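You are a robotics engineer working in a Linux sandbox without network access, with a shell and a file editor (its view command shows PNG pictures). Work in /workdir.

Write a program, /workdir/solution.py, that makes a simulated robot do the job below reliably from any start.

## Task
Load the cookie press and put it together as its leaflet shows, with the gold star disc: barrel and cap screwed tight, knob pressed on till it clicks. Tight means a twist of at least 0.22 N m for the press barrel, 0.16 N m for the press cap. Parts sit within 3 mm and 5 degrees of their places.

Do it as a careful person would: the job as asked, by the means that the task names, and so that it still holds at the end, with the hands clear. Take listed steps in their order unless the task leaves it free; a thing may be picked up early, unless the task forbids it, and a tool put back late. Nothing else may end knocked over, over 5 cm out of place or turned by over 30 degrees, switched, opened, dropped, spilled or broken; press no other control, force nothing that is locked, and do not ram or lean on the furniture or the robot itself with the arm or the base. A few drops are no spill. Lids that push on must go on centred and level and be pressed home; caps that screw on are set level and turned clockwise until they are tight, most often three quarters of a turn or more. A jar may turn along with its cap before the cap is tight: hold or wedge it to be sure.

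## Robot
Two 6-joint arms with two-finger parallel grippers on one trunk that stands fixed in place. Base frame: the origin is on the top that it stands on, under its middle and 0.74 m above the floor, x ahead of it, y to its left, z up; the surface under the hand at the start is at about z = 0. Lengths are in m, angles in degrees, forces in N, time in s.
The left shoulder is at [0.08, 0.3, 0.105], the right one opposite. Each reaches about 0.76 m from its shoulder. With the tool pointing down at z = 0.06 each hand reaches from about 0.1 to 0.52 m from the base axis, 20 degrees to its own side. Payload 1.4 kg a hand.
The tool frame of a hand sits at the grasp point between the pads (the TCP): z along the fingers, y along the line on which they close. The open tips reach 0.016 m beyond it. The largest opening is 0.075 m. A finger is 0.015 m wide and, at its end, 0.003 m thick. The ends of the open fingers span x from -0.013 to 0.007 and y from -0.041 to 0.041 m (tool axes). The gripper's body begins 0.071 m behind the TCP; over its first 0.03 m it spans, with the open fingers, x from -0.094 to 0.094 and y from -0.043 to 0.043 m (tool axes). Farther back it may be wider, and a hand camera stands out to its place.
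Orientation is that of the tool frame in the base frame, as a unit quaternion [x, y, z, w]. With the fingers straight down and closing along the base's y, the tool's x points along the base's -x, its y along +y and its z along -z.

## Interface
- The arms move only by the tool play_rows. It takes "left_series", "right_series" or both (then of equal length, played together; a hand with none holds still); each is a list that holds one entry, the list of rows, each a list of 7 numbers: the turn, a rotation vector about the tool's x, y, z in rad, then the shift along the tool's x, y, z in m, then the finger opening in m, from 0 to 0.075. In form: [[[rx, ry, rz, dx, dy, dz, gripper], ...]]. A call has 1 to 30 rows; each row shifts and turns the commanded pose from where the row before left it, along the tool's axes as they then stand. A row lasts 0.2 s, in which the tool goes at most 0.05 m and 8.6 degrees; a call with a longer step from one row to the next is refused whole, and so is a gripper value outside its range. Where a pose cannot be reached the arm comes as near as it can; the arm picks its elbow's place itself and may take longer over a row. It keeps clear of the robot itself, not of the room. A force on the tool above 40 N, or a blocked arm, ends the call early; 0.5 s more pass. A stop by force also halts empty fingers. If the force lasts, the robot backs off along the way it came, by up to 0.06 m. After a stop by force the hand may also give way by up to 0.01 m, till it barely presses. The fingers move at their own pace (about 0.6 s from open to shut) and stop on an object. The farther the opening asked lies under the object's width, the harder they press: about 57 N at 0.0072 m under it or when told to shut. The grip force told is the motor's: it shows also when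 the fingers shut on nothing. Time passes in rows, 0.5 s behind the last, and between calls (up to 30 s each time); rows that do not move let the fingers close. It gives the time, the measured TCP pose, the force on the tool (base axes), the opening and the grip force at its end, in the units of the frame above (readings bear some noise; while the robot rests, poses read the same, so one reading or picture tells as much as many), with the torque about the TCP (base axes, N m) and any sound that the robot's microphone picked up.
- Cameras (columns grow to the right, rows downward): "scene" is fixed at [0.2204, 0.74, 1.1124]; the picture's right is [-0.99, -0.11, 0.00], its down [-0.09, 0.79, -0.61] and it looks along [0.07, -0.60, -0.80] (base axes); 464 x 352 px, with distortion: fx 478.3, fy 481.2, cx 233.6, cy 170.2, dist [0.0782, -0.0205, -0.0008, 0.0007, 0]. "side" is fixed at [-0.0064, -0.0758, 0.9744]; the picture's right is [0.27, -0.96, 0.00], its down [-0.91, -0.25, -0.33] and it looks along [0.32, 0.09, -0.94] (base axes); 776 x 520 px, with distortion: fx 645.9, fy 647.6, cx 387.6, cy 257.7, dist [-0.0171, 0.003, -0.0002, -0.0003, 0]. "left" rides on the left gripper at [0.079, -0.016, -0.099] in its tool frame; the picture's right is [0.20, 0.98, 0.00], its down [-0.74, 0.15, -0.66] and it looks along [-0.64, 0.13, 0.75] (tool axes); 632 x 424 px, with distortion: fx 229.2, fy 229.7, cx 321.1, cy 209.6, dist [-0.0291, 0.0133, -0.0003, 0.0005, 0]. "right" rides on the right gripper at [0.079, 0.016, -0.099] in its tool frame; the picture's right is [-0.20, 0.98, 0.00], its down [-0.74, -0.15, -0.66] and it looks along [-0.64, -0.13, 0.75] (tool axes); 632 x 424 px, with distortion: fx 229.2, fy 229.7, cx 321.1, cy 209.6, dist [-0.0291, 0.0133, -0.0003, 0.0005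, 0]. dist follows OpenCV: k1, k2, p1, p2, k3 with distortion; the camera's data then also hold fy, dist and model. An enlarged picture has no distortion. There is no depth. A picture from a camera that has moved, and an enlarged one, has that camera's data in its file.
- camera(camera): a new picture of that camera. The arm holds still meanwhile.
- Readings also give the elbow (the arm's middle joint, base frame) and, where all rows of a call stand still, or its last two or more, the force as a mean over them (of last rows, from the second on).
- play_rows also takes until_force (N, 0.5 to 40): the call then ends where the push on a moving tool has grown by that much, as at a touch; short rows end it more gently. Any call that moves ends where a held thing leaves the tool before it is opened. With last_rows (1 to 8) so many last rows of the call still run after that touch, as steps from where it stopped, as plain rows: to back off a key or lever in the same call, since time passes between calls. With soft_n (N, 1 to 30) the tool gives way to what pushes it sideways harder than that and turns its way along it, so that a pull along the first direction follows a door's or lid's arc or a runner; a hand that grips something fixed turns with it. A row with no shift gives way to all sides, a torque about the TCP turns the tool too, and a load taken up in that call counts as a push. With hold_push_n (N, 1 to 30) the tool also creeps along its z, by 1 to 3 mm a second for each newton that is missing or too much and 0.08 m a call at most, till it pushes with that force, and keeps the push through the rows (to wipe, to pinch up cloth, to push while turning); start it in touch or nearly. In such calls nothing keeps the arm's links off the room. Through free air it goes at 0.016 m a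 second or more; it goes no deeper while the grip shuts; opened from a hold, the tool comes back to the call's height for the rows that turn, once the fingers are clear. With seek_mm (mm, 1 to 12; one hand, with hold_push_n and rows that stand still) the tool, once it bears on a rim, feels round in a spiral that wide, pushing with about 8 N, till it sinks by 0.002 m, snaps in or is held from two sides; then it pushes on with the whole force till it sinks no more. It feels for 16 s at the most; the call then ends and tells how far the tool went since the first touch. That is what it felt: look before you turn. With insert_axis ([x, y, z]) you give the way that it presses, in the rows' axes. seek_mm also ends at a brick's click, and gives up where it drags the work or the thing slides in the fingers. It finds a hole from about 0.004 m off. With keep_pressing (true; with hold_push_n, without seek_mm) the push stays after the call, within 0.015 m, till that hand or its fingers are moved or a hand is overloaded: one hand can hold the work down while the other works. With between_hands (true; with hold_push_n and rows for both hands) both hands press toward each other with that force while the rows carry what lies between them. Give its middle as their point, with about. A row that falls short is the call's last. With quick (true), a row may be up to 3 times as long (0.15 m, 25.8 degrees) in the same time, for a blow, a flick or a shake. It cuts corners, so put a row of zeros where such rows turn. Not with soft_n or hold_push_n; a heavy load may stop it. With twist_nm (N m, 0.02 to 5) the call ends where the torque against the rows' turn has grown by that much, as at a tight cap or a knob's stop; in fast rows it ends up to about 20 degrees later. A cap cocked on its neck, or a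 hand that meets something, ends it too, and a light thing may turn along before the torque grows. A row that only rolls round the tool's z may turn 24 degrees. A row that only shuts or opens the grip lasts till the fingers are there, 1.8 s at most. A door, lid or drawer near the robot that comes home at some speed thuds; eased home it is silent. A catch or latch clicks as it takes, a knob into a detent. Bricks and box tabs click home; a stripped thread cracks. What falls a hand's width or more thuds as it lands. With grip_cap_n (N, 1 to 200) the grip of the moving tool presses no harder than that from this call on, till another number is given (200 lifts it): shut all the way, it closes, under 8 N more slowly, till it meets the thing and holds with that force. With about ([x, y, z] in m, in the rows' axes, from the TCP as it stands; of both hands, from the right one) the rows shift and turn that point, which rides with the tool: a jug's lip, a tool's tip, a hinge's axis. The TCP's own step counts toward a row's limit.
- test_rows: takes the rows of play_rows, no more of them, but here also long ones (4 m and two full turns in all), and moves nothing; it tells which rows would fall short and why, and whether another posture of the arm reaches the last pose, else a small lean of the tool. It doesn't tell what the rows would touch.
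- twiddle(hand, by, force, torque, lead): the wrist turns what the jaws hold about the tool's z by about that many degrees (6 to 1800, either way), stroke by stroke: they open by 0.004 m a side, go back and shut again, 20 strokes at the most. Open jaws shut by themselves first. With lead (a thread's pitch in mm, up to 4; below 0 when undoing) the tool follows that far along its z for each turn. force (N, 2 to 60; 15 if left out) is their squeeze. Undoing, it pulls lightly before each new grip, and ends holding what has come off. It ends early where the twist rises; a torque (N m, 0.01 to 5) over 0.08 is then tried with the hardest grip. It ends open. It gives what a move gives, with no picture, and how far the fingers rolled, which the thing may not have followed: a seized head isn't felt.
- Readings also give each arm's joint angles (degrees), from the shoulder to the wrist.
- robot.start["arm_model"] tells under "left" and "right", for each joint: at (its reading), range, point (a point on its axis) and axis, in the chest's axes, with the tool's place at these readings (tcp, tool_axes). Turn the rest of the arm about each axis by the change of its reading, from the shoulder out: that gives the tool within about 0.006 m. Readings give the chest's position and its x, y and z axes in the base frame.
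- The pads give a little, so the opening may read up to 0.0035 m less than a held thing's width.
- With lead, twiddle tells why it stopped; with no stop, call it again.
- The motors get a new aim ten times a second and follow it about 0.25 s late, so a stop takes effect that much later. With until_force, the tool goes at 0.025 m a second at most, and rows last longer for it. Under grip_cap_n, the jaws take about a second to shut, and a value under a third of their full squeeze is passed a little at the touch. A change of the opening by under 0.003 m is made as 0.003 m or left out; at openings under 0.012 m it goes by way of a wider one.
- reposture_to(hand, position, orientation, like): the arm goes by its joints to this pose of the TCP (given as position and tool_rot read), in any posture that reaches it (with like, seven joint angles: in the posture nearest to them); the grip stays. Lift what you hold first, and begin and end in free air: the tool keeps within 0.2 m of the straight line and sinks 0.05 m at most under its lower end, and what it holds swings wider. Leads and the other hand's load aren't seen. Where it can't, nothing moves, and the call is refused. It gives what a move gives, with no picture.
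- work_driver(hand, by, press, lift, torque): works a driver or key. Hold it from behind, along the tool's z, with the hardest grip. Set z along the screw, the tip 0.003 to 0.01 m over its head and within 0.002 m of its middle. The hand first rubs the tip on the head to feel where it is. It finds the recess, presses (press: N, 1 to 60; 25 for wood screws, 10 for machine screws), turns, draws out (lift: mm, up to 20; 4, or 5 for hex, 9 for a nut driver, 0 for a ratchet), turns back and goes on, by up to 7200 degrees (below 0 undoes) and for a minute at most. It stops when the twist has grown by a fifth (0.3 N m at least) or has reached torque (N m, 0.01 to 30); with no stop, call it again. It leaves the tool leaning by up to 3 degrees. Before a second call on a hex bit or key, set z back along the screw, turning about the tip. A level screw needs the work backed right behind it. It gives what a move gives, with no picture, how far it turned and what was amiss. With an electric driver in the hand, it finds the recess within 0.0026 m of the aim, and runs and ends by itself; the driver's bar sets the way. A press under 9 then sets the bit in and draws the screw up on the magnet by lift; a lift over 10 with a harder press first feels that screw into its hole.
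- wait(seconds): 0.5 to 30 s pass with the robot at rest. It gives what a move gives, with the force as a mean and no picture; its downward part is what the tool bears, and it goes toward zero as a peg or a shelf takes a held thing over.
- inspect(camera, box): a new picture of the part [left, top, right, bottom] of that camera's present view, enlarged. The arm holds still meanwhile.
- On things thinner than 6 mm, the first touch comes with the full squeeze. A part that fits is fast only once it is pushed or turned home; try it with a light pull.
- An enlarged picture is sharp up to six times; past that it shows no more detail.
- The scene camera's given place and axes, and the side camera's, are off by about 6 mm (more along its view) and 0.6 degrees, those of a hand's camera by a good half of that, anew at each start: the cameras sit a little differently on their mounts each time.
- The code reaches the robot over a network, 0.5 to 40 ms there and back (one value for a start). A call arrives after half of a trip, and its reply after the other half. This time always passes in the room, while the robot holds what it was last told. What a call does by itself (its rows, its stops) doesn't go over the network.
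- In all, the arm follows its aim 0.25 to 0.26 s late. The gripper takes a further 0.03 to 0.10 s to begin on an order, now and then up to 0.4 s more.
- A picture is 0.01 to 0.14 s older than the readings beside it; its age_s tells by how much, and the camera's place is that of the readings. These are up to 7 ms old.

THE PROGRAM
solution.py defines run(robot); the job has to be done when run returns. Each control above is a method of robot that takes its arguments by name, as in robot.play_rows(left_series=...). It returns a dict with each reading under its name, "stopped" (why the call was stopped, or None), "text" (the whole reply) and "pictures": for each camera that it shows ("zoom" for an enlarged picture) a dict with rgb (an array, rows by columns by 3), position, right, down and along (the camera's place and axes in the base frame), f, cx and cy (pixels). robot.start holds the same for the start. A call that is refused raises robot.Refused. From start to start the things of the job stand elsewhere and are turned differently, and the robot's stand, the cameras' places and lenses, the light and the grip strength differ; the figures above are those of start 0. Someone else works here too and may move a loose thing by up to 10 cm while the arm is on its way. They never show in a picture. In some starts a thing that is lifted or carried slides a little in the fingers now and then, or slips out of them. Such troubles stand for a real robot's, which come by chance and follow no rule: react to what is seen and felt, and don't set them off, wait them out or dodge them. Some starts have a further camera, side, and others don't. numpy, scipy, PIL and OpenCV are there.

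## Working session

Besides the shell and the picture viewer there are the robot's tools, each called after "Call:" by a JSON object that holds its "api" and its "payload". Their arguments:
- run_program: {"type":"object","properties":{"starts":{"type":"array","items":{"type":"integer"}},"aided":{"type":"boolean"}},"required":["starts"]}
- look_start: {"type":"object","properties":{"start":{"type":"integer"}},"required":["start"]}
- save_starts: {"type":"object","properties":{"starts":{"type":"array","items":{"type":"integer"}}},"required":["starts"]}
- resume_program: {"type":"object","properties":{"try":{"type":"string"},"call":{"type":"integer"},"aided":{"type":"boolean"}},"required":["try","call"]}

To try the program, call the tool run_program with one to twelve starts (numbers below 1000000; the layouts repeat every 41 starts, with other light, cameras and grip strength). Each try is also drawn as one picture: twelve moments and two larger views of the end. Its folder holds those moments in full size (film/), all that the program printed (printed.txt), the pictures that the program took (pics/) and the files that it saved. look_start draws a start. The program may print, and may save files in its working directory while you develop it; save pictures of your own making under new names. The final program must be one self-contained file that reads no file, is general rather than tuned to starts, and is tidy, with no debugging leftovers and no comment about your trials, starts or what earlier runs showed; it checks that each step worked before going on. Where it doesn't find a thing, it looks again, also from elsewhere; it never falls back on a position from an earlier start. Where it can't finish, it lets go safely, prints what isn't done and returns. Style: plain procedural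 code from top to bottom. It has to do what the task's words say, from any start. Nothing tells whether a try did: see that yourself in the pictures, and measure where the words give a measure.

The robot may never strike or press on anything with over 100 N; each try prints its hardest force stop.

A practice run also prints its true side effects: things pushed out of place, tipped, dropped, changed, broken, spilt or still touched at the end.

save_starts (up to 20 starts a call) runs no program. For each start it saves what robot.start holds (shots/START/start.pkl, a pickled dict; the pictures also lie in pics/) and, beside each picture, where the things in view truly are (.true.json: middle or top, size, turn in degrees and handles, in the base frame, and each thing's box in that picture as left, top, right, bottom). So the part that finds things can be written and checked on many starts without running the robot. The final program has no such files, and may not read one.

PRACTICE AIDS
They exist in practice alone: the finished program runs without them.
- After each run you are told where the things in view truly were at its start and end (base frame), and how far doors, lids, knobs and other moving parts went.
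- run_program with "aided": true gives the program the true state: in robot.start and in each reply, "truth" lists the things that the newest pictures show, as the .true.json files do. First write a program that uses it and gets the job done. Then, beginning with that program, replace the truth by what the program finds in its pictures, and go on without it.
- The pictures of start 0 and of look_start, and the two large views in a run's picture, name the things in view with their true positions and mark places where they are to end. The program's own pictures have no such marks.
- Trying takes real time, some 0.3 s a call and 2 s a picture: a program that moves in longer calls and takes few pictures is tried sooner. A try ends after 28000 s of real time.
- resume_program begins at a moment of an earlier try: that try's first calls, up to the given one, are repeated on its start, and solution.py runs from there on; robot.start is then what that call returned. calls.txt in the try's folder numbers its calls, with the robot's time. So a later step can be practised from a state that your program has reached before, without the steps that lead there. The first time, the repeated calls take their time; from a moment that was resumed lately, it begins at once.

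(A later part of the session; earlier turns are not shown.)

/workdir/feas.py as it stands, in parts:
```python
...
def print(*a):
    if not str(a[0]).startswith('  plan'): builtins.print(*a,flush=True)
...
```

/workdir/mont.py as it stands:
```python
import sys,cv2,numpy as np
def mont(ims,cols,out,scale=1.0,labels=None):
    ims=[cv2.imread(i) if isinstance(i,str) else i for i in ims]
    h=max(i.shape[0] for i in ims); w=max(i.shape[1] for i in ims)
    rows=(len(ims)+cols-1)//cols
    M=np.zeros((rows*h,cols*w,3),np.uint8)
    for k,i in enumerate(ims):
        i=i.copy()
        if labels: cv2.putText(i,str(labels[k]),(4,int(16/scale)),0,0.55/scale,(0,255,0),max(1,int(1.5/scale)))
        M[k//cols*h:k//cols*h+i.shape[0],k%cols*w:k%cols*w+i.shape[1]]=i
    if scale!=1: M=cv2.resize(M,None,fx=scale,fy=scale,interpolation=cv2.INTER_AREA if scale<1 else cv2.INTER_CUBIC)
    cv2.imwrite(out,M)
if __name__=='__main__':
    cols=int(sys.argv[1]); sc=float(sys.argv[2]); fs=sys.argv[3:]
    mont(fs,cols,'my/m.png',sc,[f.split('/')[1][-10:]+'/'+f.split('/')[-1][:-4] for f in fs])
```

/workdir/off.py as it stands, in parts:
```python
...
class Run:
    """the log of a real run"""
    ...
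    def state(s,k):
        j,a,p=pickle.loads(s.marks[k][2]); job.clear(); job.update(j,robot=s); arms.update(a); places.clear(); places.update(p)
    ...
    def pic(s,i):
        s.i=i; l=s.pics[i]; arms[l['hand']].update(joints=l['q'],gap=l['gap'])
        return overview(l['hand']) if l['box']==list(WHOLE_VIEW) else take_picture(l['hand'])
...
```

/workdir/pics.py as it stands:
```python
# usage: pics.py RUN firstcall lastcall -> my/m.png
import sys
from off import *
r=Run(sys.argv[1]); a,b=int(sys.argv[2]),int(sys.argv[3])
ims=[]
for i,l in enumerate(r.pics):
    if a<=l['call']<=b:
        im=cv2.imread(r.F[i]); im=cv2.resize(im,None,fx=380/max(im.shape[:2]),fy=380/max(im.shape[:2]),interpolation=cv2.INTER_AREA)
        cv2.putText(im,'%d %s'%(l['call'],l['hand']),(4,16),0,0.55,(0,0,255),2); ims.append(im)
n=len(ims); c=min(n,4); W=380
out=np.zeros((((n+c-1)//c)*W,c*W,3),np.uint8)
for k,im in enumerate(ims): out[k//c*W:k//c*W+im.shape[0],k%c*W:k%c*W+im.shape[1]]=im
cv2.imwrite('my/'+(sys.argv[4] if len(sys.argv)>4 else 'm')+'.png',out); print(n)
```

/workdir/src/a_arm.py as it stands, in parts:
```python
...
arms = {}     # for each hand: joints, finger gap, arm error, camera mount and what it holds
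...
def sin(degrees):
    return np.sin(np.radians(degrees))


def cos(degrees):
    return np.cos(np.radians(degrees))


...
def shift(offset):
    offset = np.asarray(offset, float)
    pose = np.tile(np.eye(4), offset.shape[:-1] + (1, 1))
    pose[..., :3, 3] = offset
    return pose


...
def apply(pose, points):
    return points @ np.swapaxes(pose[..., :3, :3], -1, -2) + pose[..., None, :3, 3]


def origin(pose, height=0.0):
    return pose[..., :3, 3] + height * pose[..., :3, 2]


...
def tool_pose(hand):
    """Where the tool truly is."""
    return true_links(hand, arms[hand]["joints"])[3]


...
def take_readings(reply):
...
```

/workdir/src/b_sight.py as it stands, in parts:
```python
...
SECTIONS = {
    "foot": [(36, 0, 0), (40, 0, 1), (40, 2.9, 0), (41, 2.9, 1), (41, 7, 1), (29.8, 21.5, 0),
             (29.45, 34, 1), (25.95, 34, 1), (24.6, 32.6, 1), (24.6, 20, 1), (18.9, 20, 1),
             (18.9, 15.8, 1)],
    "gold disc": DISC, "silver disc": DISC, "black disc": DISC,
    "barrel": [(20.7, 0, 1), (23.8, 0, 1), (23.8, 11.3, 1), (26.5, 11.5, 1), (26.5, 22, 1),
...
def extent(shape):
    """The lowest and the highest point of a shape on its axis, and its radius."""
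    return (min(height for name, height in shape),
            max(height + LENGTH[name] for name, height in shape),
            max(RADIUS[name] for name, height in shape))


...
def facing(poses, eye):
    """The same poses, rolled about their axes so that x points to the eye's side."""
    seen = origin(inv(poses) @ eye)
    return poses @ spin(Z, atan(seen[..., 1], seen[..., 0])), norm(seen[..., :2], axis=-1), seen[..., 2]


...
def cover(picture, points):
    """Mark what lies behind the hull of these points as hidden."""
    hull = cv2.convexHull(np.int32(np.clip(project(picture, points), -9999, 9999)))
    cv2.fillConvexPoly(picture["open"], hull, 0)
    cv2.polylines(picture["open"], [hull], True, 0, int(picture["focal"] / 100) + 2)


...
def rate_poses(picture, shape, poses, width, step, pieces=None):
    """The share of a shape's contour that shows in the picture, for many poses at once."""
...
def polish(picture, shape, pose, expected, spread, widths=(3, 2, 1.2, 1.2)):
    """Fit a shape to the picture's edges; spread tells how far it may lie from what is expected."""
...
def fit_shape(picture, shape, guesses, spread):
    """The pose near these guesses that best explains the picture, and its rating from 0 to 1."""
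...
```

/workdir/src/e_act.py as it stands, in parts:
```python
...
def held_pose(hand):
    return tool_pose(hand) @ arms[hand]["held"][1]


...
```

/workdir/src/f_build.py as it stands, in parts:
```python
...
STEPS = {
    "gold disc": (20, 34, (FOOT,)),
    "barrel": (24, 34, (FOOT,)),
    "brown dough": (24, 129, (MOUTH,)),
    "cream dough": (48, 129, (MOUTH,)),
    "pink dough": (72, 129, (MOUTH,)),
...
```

```bash
cd /workdir && sed -n '/== call.*gold/,/stroke/p' runs/041_start45/dev.txt | cut -c1-190 | head -24; echo; sed -n '/== call.*collar/,$p' runs/041_start6/dev.txt | grep -v '^  press' | cut -c1-170
```

```text
== call 176 gold disc cpu 54
  plan barrel ('right', [34.0, -18.0, 143.0, 41.0, 28.0, 15.0], -66, 80) 2.8 0
  see barrel 0.61 [ 1.14 -0.98  0.2 ] 0.5
  see barrel 0.63 [ 0.01 -0.66  0.26] 0.1
  [191] stopped in row 6 (right hand): the held thing left the tool; the commanded pose is now the measured one | stopped in row 6 (right hand): the held thing left the tool; the commanded p
trouble: the barrel is not in the fingers
trouble: the barrel is not in the fingers
  found barrel [ 304.9  -148.23   40.08] [-0.99 -0.1  -0.1 ] 0.68
  plan barrel ('right', [61.0, -27.0, 151.0, 34.0, 36.0, 43.0], -52, 92) 0.5 0
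  see barrel 0.66 [-1.61 -1.3  -2.54] 0.6
  see barrel 0.67 [ 0.7  -1.3  -0.09] 0.3
  held barrel 0.69 [-73.89   0.7   64.54] [ 0.79 -0.01 -0.61] was [-73.08   0.03  64.09] gap 46.9
  held barrel 0.77 [-71.4    0.07  68.38] [ 0.76 -0.01 -0.64] was [-73.89   0.7   64.54] gap 46.6
  lower 12.0 [ 0.77  0.28 -7.21] [ 0.64 -1.74 -2.34 -0.08 -0.18  0.27]
  stood barrel 0.66 [ 359.17 -379.82   -0.78] [-0.   -0.01  1.  ]
  plan barrel ('right', [-19.0, -6.0, 119.0, 41.0, -13.0, -23.0], 31, 92) 3.0 0
  see barrel 0.64 [ 2.47  0.33 -0.03] 0.6
  see barrel 0.64 [-0.19 -0.02  0.29] 0.3
  press foot 0.55 [371.38  39.68   2.69] [ 0.2  -0.13]
  aim 48 [ 1.79  3.08 -5.55] 0.21
  press foot 0.55 [371.35  39.69   2.42] [ 0.16 -0.17]
  aim 48 [0.44 0.2  1.64] 0.6
  press foot 0.56 [371.39  39.7    2.41] [ 0.16 -0.17]
  aim 37 [ 0.4   0.28 -9.37] 0.61

== call 730 collar cpu 97
  plan knob ('right', [-1.0, -9.0, 131.0, 54.0, -17.0, -90.0], 38, 20) 4.3 0
  plan knob ('right', [-7.0, -13.0, 136.0, 48.0, -25.0, -86.0], 45, 20) 4.3 0
  see knob 0.76 [ 0.31  3.55 -3.32] 22.8
  plan knob ('right', [15.0, -17.0, 142.0, 38.0, 33.0, 62.0], 38, 20) 4.5 0
  see knob 0.77 [ 0.91  2.17 -0.04] 0.4
  see knob 0.73 [-0.31 -1.33 -0.25] 0.3
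  held knob 0.69 [12.57  0.04 21.58] [-0.61 -0.01 -0.79] was [11.66  0.69 23.18] gap 36.5
  aim 212.0 [-0.8  -1.57 -9.79] 0.49
  aim 212.0 [0.82 0.17 0.86] 0.24
  aim 201.0 [  0.7    0.02 -12.55] 0.23
  aim 201.0 [1.09 0.18 5.66] 0.26
  aim 201.0 [-0.11 -1.17 -2.19] 0.3
  aim 201.0 [1.87 2.03 3.99] 0.31
  aim 201.0 [-0.9   2.02  0.44] 0.22
  aim 201.0 [-1.16  0.35  0.29] 0.11
  lower 18.0 [  0.66   0.36 -10.99] [ 0.15  0.95 -1.82  0.08 -0.05 -0.07]
trouble: the knob did not click
  held knob 0.71 [12.26 -0.25 22.51] [-0.66 -0.   -0.75] was [12.89 -0.09 20.93] gap 36.5
  lower 12.0 [ 0.17  0.04 -3.84] [ 0.56  1.85 -5.49  0.01 -0.07 -0.06]
  stood knob 0.79 [197.83 -26.23   3.15] [ 0.   -0.01  1.  ]
  plan knob ('right', [52.0, -7.0, 137.0, 20.0, -31.0, -41.0], 38, 20) 4.4 0
  plan knob ('right', [69.0, -12.0, 142.0, 13.0, 15.0, 24.0], 38, 20) 4.6 0
  see knob 0.73 [-0.37 -0.29 -0.28] 0.1
  see knob 0.72 [ 1.03 -0.26 -0.34] 0.2
  held knob 0.7 [13.05 -0.15 23.9 ] [-0.63 -0.01 -0.78] was [12.48  1.02 23.73] gap 36.5
  aim 212.0 [  2.03   0.37 -11.53] 0.45
  aim 212.0 [ 0.07  2.32 -1.55] 0.58
  aim 212.0 [-1.65  1.39 -1.71] 0.31
  aim 212.0 [ 0.15 -0.21 -0.4 ] 0.18
  aim 201.0 [  0.21  -0.09 -11.51] 0.14
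  aim 201.0 [-0.08  0.02  1.56] 0.12
  lower 18.0 [  0.    -0.71 -13.26] [ 0.04  0.73 -1.01  0.02 -0.03 -0.02]
  [950] None | heard: snap
  click at 19 [ -0.29   0.06 -17.66   0.01  -0.01   0.02]
  lower 19.0 [ -0.09   0.71 -14.97] [ 0.42  0.36 -1.75  0.05 -0.04 -0.01]
  height knob [399.76 -13.23   1.75] rest 0.54 0.30 [0. 0.] part 0.72 0.11 [0. 0.]
== call 965 knob cpu 119
the cookie press is loaded and put together
== call 968 end cpu 119
```

```bash
cd /workdir && python3 - <<'E'
from off import *
r=Run('041_start6'); r.state(-1)
for c,k,kw,rep in r.plays:
    if 826<=c<=853:
        take_readings(rep); T=tool_pose('right'); L=tool_pose('left')
        print(c,origin(T).round(1),origin(L).round(1),round(arms['left']['gap'],1),rep['right_ft_force'],rep.get('heard'),rep['stopped'])
E
sed -n '/== call.*collar/,/did not click/p' runs/041_start6/dev.txt | grep '^  press'; python3 pics.py 041_start6 792 852
```

```text
826 [400.  -12.6 230.9] [395.9  -5.6 157.6] 9.7 [1.3, 0.9, 1.1] None None
829 [399.9 -12.5 229.4] [395.9  -5.6 157.6] 9.7 [4.8, 3.2, 4.5] None None
830 [399.8 -12.8 231.8] [396.   -5.6 157.6] 9.7 [5.8, 2.0, 2.9] None None
831 [399.4 -12.2 231.1] [395.9  -5.6 157.6] 9.7 [2.3, 1.8, 1.3] None None
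832 [399.7 -12.  225.5] [395.9  -5.6 157.6] 9.7 [1.0, 0.6, 1.4] None None
833 [399.5 -12.2 221.3] [395.9  -5.6 157.2] 9.7 [3.1, 0.9, 1.8] None None
834 [399.1 -11.8 220.2] [395.7  -5.4 156.5] 9.7 [2.6, -0.4, 2.2] None None
835 [399.5 -11.9 220.2] [395.7  -5.4 156.5] 9.7 [1.9, 1.1, 4.1] None None
836 [400.  -12.5 219.6] [395.7  -5.4 156.3] 9.7 [0.9, -0.1, 3.3] None None
837 [399.3 -12.1 219. ] [395.7  -5.4 156.2] 9.7 [1.9, 1.1, 8.4] None None
838 [399.8 -13.  217.9] [395.7  -5.4 156.2] 9.7 [1.2, 0.1, 9.6] None None
839 [399.8 -13.3 217.3] [395.7  -5.4 156.2] 9.7 [0.1, 1.3, 11.9] None None
840 [398.6 -13.4 216.1] [395.7  -5.4 156.2] 9.7 [-0.1, 0.4, 13.8] None None
841 [399.3 -14.6 215.5] [395.7  -5.4 156.2] 9.7 [-2.4, -1.3, 14.0] None None
842 [398.3 -14.5 213.1] [395.7  -5.4 156.2] 9.7 [0.7, 0.8, 21.8] None None
843 [397.9 -13.  209.3] [395.7  -5.3 156.2] 9.7 [-2.1, -1.1, 19.5] None None
844 [398.4 -13.7 207.8] [395.7  -5.4 155.8] 9.7 [-0.5, 0.3, 22.1] None None
845 [398.3 -13.4 206.6] [395.8  -5.4 155.8] 9.7 [-0.4, 2.3, 24.9] None None
846 [397.8 -12.9 204.8] [395.8  -5.4 155.8] 9.7 [1.3, 1.8, 27.1] None None
847 [398.5 -13.5 201.8] [395.8  -5.4 155.8] 9.9 [3.6, 3.2, 32.4] None None
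848 [399.4  -9.9 214.4] [395.8  -5.4 155.9] 9.7 [1.6, 1.0, 4.2] None None
849 [400.4 -10.3 215.2] [395.8  -5.4 155.9] 9.7 [1.3, 0.8, 1.9] None None
851 [400.  -10.3 248.3] [395.8  -5.4 156.1] 9.7 [-3.9, -2.5, -3.8] None None
852 [400.5 -10.8 248.3] [396.6  -5.2 156.9] 35.7 [-1.5, -0.3, -1.7] None None
853 [400.5 -10.8 248.3] [396.6  -5.2 157. ] 35.7 [-2.1, -1.4, -1.1] None None
  press cap 0.63 [397.06  -9.86   1.34] [0.99 0.  ]
  press cap 0.65 [397.32  -9.62   0.85] [0.89 0.02]
  press cap 0.64 [398.42 -11.42   0.54] [ 0.7  -0.06]
  press cap 0.62 [397.82 -12.23   0.73] [ 0.54 -0.07]
  press cap 0.58 [396.4  -10.94   2.86] [ 0.63 -0.31]
  press cap 0.59 [396.39 -10.36   1.28] [ 0.77 -0.45]
  press cap 0.58 [396.76  -9.78   0.97] [ 0.67 -0.57]
  press cap 0.6 [397.31 -10.22   2.56] [ 0.57 -0.53]
  press cap 0.59 [397.47 -10.09   2.34] [ 0.53 -0.6 ]
  press cap 0.61 [398.38 -10.05   2.63] [ 0.47 -0.75]
  press cap 0.59 [397.71 -11.     2.43] [ 0.54 -0.48]
  press cap 0.59 [397.43 -10.39   2.62] [ 0.59 -0.58]
15
```

View /workdir/my/m.png

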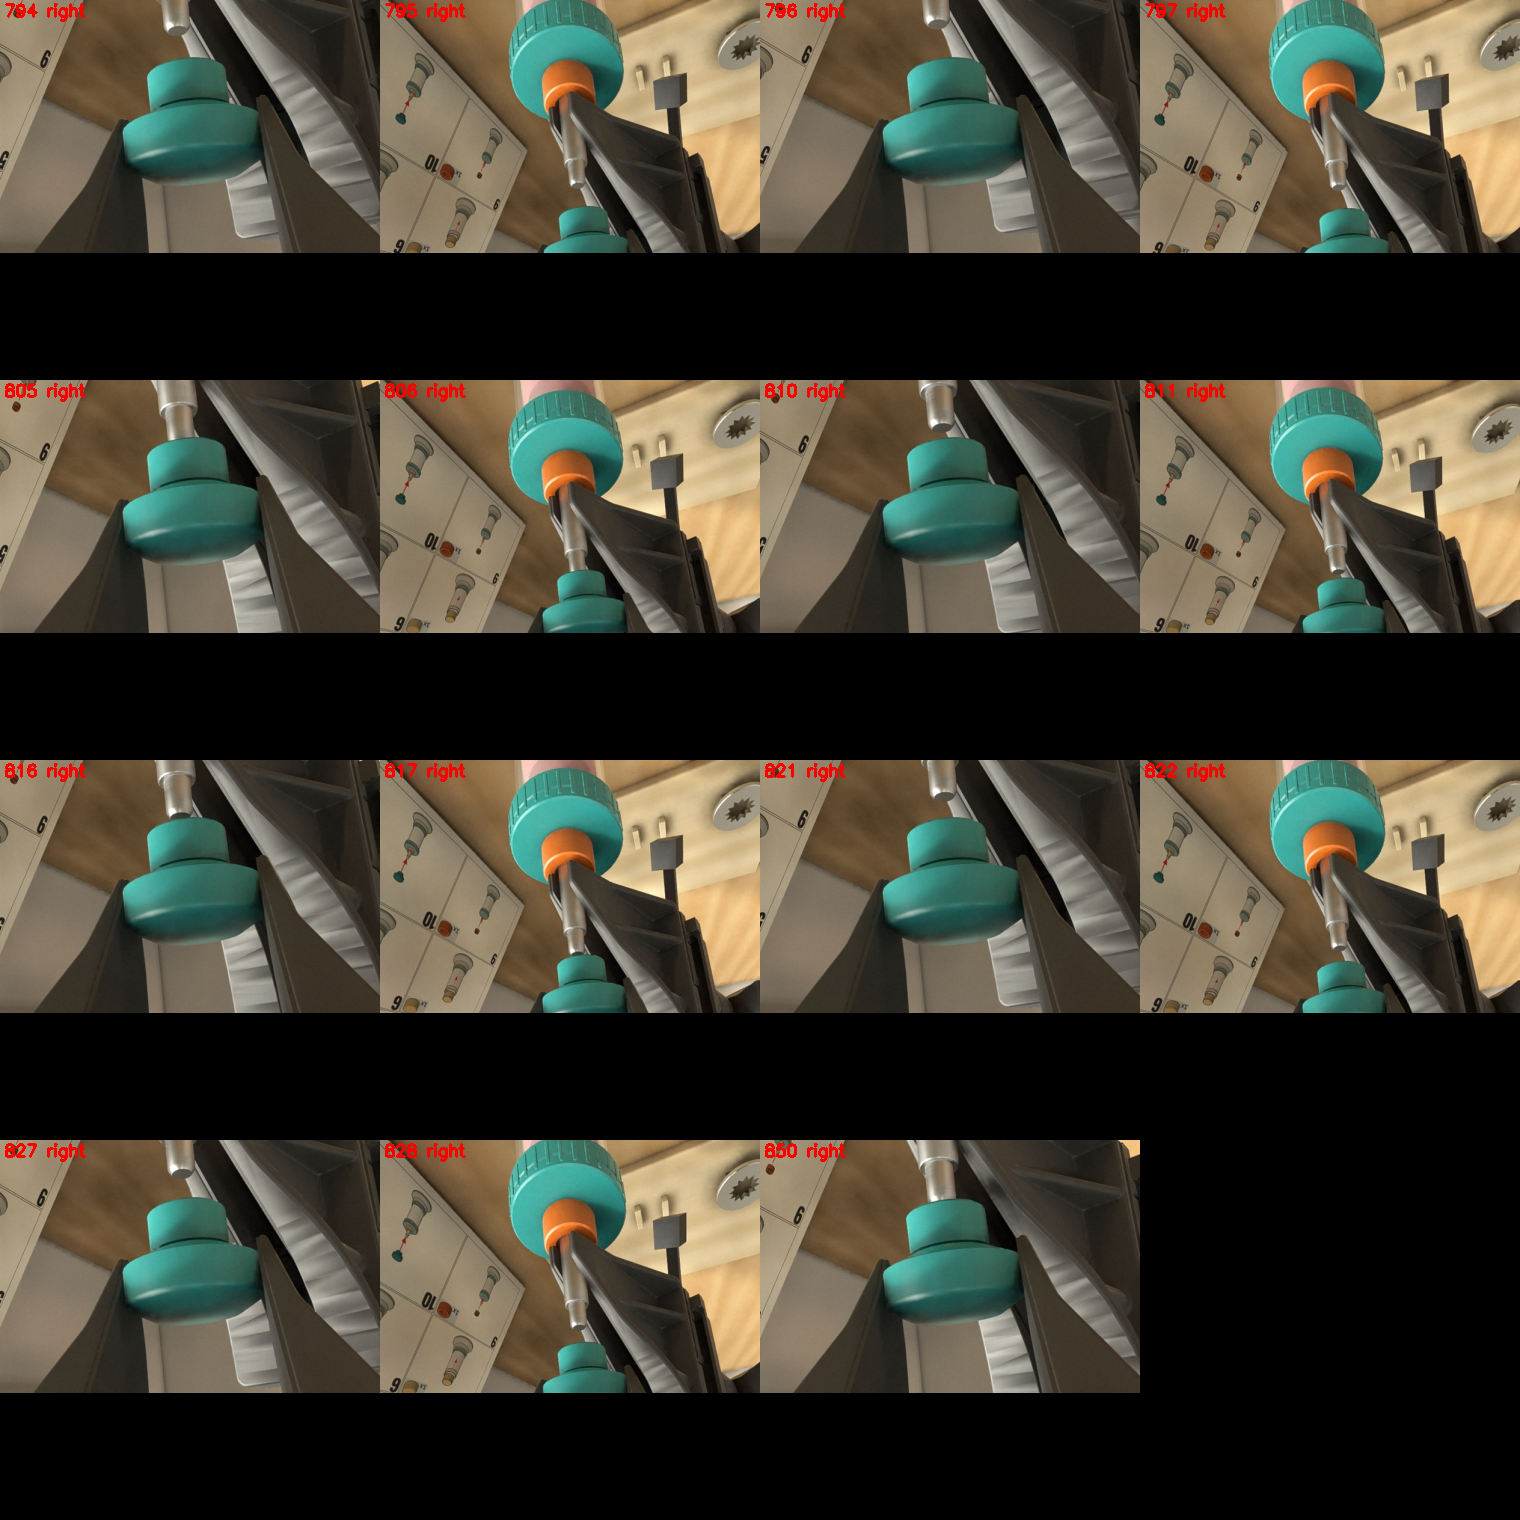

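```bash
cd /workdir && cat > t38.py <<'E'
from off import *
def old(picture,shape,press):
    expected=press
    for spread, widths in (((2.0, 0.3), (12, 8, 5)), ((0.8, 0.3), (3, 2))):
        press = polish(picture, shape[-1:], press, expected, spread, widths)[0]
    return press
def new(picture,shape,press):
    press=facing(press,picture['eye'])[0]
    offsets=np.array([(0,y,z) for y in np.arange(-4,4.1,0.25) for z in np.arange(-4,4.1,0.5)])
    poses=press@shift(offsets)
    ra=rate_poses(picture,shape,poses,max(picture['focal']/300,1.2),1.0,shape[-1:])-((offsets/[1,25,20])**2).sum(1)
    best=poses[ra.argmax()]; new.r=ra.max()
    return polish(picture,shape[-1:],best,best,(0.5,0.2),(2,1.2))[0]
ims=[]
for d in sys.argv[2:]:
    r=Run(d); r.state(-1)
    for name in sys.argv[1].split(','):
        out=[]; shape=STEPS[name][2]
        for i,l in enumerate(r.pics):
            if 'aim' in l['by'] and 'look_at_press' in l['by'] and l['held'][0]==name:
                p=r.pic(i); h=l['hand']; arms[h]['held']=l['held']
                cover(p,apply(held_pose(h),np.array([(q*cos(t),q*sin(t),z) for q,z,e in SECTIONS[name] for t in range(0,360,20)])))
                press,_=fit_shape(p,shape,l['foot'],(1.5 if out else 4,0.7)); F=facing(press,p['eye'])[0]; top=extent(shape)[1]
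                A,B=old(p,shape,press),new(p,shape,press)
                out.append([*(F[:3,:3].T@(origin(A,top)-origin(F,top))),*(F[:3,:3].T@(origin(B,top)-origin(F,top))),new.r,*origin(B,top)])
        out=np.array(out)
        if len(out): print(d,name,len(out),'old',out[:,:3].mean(0).round(1),out[:,:3].std(0).round(1),'new',out[:,3:6].mean(0).round(1),out[:,3:6].std(0).round(1),'r %.2f'%out[:,6].min(),'abs sd',out[:,7:].std(0).round(1))
E
python3 t38.py knob 041_start6 041_start44 041_start57 041_start64 041_start45 041_start11 > my/f1.txt & python3 t38.py knob 040_start7 040_start4 037_start15 037_start19 036_start1 036_start2 036_start5; wait; cat my/f1.txt
```

```text
040_start7 knob 24 old [ 1.   0.1 -2.4] [0.5 0.1 1.2] new [ 0.1  0.1 -3.5] [0.1 0.1 1. ] r 0.53 abs sd [0.6 1.  1.1]
040_start4 knob 10 old [ 1.  -0.4 -2.6] [0.3 0.5 0.3] new [ 0.1 -0.4 -3.2] [0.1 0.4 0.2] r 0.59 abs sd [0.7 0.9 0.9]
037_start15 knob 5 old [-1.6  0.1 -1.6] [0.1 0.  0.2] new [-0.2  0.2 -1. ] [0.2 0.  0.5] r 0.55 abs sd [0.8 0.8 0.5]
037_start19 knob 12 old [-0.   0.1 -1.4] [0.4 0.1 0.6] new [-0.1  0.1 -1.4] [0.1 0.1 0.8] r 0.58 abs sd [0.4 0.3 0.7]
036_start1 knob 18 old [ 0.1 -0.  -0.6] [0.2 0.1 0.3] new [ 0.1  0.  -1.4] [0.1 0.1 0.5] r 0.62 abs sd [0.7 0.5 0.5]
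036_start2 knob 12 old [ 0.2 -0.5 -2.5] [0.7 0.7 0.9] new [-0.2 -0.9 -3.6] [0.1 0.2 0.5] r 0.51 abs sd [0.5 0.4 0.5]
036_start5 knob 5 old [ 0.1  0.1 -1.3] [0.2 0.  0.1] new [-0.1  0.1 -1.5] [0.1 0.  0.2] r 0.62 abs sd [0.2 0.2 0.2]
041_start6 knob 14 old [ 0.4 -0.1 -0.9] [1.6 0.3 2.1] new [ 0.3  0.  -3.5] [0.2 0.1 1.2] r 0.41 abs sd [0.5 1.4 0.9]
041_start44 knob 6 old [-0.1 -0.5 -0.5] [0.2 0.4 0.5] new [-0.  -0.5 -0.5] [0.1 0.3 0.3] r 0.60 abs sd [1.  0.7 0.1]
041_start57 knob 4 old [ 0.7 -0.1 -1.1] [0.1 0.  0.2] new [ 0.1 -0.1 -1.6] [0.1 0.  0.2] r 0.58 abs sd [0.3 0.3 0.2]
041_start64 knob 4 old [ 1.  -0.  -2.3] [0.3 0.1 0.2] new [ 0.1 -0.  -2.8] [0.1 0.1 0.2] r 0.53 abs sd [0.6 0.3 0.4]
041_start45 knob 9 old [ 0.9  0.  -1.1] [0.4 0.  0.1] new [ 0.2  0.  -1.5] [0.2 0.  0.2] r 0.57 abs sd [0.4 0.5 0.2]
041_start11 knob 4 old [ 0.6 -0.1 -0.7] [0.4 0.1 0.2] new [ 0.  -0.1 -1.1] [0.1 0.1 0.2] r 0.59 abs sd [0.1 0.2 0.2]
```

```bash
cd /workdir && python3 - <<'E'
s=open('t38.py').read()
s=s.replace("np.arange(-4,4.1,0.5)])","np.arange(-7,3.1,0.5)])").replace("[1,25,20]","[1,25,40]")
s=s.replace("A,B=old(p,shape,press),new(p,shape,press)","A=old(p,shape,press); press,rt=fit_shape(p,shape[:-1],l['foot'],(1.5 if out else 4,0.7)); F=facing(press,p['eye'])[0]; B=new(p,shape,press)")
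s=s.replace("*origin(B,top)])","*origin(B,top),*origin(A,top),rt])").replace("out[:,7:].std(0).round(1))","out[:,7:10].std(0).round(1),out[:,10:13].std(0).round(1),'%.2f'%out[:,13].min())")
s=s.replace("'old',out[:,:3].mean(0).round(1),out[:,:3].std(0).round(1),","'old',out[:,:3].mean(0).round(1),")
open('t38.py','w').write(s)
E
python3 t38.py cap,collar,knob 041_start6 041_start44 041_start57 041_start64  > my/f1.txt & python3 t38.py cap,collar,knob 040_start7 040_start4 036_start2; wait; cat my/f1.txt
```

```text
040_start7 cap 4 old [ 0.3 -0.1  0.3] new [ 0.2 -0.1  0.2] [0.1 0.  0.3] r 0.61 abs sd [0.3 0.3 0.6] [0.3 0.3 0.6] 0.71
040_start7 collar 4 old [ 0.6 -0.5 -0.2] new [ 0.1 -0.4 -0.7] [0.1 0.  0.1] r 0.66 abs sd [0.5 0.6 0.2] [0.5 0.6 0.4] 0.70
040_start7 knob 24 old [ 1.1  0.5 -2.4] new [ 0.   0.5 -4. ] [0.2 0.1 1.2] r 0.57 abs sd [0.6 0.9 1.1] [0.6 0.8 1.2] 0.56
040_start4 cap 4 old [0.  0.2 0.7] new [0.1 0.2 0.8] [0.1 0.  0.2] r 0.59 abs sd [0.4 0.6 0.2] [0.3 0.7 0.2] 0.75
040_start4 collar 5 old [-1.1  0.8 -0.5] new [-0.3  0.7 -0.2] [0.1 0.  0.2] r 0.71 abs sd [0.6 0.4 0.6] [0.6 0.4 0.7] 0.79
040_start4 knob 10 old [ 0.9 -0.5 -2.7] new [ 0.1 -0.4 -3.4] [0.1 0.5 0.4] r 0.60 abs sd [0.7 0.9 1. ] [0.6 0.8 0.9] 0.61
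036_start2 cap 5 old [ 0.4 -0.1  0.3] new [ 0.2 -0.1 -0.5] [0.1 0.1 0.8] r 0.46 abs sd [0.5 0.6 0.7] [0.4 0.7 0.1] 0.71
036_start2 collar 4 old [-0.4 -0.  -0.2] new [-0.2  0.   0. ] [0.1 0.  0.1] r 0.68 abs sd [0.4 0.3 0.2] [0.5 0.2 0.4] 0.76
036_start2 knob 12 old [ 0.3 -0.5 -2.4] new [-0.2 -0.9 -3.6] [0.1 0.1 0.5] r 0.53 abs sd [0.5 0.4 0.5] [0.9 1.  1. ] 0.66
041_start6 cap 6 old [0.1 0.8 0.2] new [-0.   0.7 -0.4] [0.2 0.1 0.8] r 0.50 abs sd [0.3 0.4 0.5] [0.5 0.3 0.3] 0.72
041_start6 collar 4 old [-1.2  0.4 -0.7] new [-0.2  0.4 -0.2] [0.1 0.  0.1] r 0.65 abs sd [0.2 0.2 0.2] [0.2 0.2 0.2] 0.79
041_start6 knob 14 old [ 0.1 -0.1 -1.1] new [ 0.1  0.  -4.3] [0.1 0.5 1.8] r 0.56 abs sd [0.4 1.4 1.4] [0.7 1.7 2.8] 0.60
041_start44 cap 4 old [-0.1  0.5  0.7] new [-0.1  0.5  0.7] [0. 0. 0.] r 0.66 abs sd [0.3 0.2 0.1] [0.4 0.2 0. ] 0.72
041_start44 collar 6 old [-0.   0.2 -0.1] new [ 0.2  0.1 -0.2] [0.2 0.  0.1] r 0.67 abs sd [0.7 0.5 0.4] [0.6 0.5 0.3] 0.74
041_start44 knob 6 old [-0.2 -0.8 -0.5] new [-0.  -0.8 -0.5] [0.1 0.2 0.4] r 0.60 abs sd [1.  0.7 0.1] [1.  0.6 0.1] 0.65
041_start57 cap 4 old [ 0.7 -0.7  0.1] new [ 0.3 -0.6 -0. ] [0.1 0.  0.3] r 0.59 abs sd [0.6 0.1 0.2] [0.7 0.2 0.2] 0.70
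041_start57 collar 5 old [ 0.2  0.8 -0.1] new [ 0.1  0.7 -0.2] [0.1 0.  0.2] r 0.66 abs sd [0.3 0.4 0.4] [0.3 0.4 0.4] 0.76
041_start57 knob 4 old [ 0.7 -0.6 -1.2] new [ 0.1 -0.5 -1.7] [0.1 0.1 0.2] r 0.59 abs sd [0.3 0.3 0.3] [0.3 0.3 0.3] 0.66
041_start64 cap 6 old [ 0.5 -0.4  0.3] new [ 0.2 -0.3 -2.4] [0.1 0.2 2.8] r 0.46 abs sd [0.2 0.2 2.7] [0.1 0.2 0.2] 0.72
041_start64 collar 4 old [-0.7 -0.1 -0.4] new [-0.1 -0.   0.2] [0.1 0.  0.3] r 0.70 abs sd [0.3 0.3 0.3] [0.2 0.4 0.3] 0.78
041_start64 knob 4 old [ 1.1 -0.1 -2.3] new [ 0.1 -0.1 -3. ] [0.1 0.3 0.1] r 0.55 abs sd [0.7 0.3 0.5] [0.7 0.3 0.5] 0.54
```

```bash
cd /workdir && wc -l src/*.py && cat t38.py
```

```text
  274 src/a_arm.py
  313 src/b_sight.py
  284 src/c_find.py
  228 src/d_plan.py
  286 src/e_act.py
  286 src/f_build.py
  108 src/g_knob.py
  105 src/h_run.py
   44 src/x_dev.py
    5 src/y_run.py
 1933 total
from off import *
def old(picture,shape,press):
    expected=press
    for spread, widths in (((2.0, 0.3), (12, 8, 5)), ((0.8, 0.3), (3, 2))):
        press = polish(picture, shape[-1:], press, expected, spread, widths)[0]
    return press
def new(picture,shape,press):
    press=facing(press,picture['eye'])[0]
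    offsets=np.array([(0,y,z) for y in np.arange(-4,4.1,0.25) for z in np.arange(-7,3.1,0.5)])
    poses=press@shift(offsets)
    ra=rate_poses(picture,shape,poses,max(picture['focal']/300,1.2),1.0,shape[-1:])-((offsets/[1,25,40])**2).sum(1)
    best=poses[ra.argmax()]; new.r=ra.max()
    return polish(picture,shape[-1:],best,best,(0.5,0.2),(2,1.2))[0]
ims=[]
for d in sys.argv[2:]:
    r=Run(d); r.state(-1)
    for name in sys.argv[1].split(','):
        out=[]; shape=STEPS[name][2]
        for i,l in enumerate(r.pics):
            if 'aim' in l['by'] and 'look_at_press' in l['by'] and l['held'][0]==name:
                p=r.pic(i); h=l['hand']; arms[h]['held']=l['held']
                cover(p,apply(held_pose(h),np.array([(q*cos(t),q*sin(t),z) for q,z,e in SECTIONS[name] for t in range(0,360,20)])))
                press,_=fit_shape(p,shape,l['foot'],(1.5 if out else 4,0.7)); F=facing(press,p['eye'])[0]; top=extent(shape)[1]
                A=old(p,shape,press); press,rt=fit_shape(p,shape[:-1],l['foot'],(1.5 if out else 4,0.7)); F=facing(press,p['eye'])[0]; B=new(p,shape,press)
                out.append([*(F[:3,:3].T@(origin(A,top)-origin(F,top))),*(F[:3,:3].T@(origin(B,top)-origin(F,top))),new.r,*origin(B,top),*origin(A,top),rt])
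        out=np.array(out)
        if len(out): print(d,name,len(out),'old',out[:,:3].mean(0).round(1),'new',out[:,3:6].mean(0).round(1),out[:,3:6].std(0).round(1),'r %.2f'%out[:,6].min(),'abs sd',out[:,7:10].std(0).round(1),out[:,10:13].std(0).round(1),'%.2f'%out[:,13].min())
```

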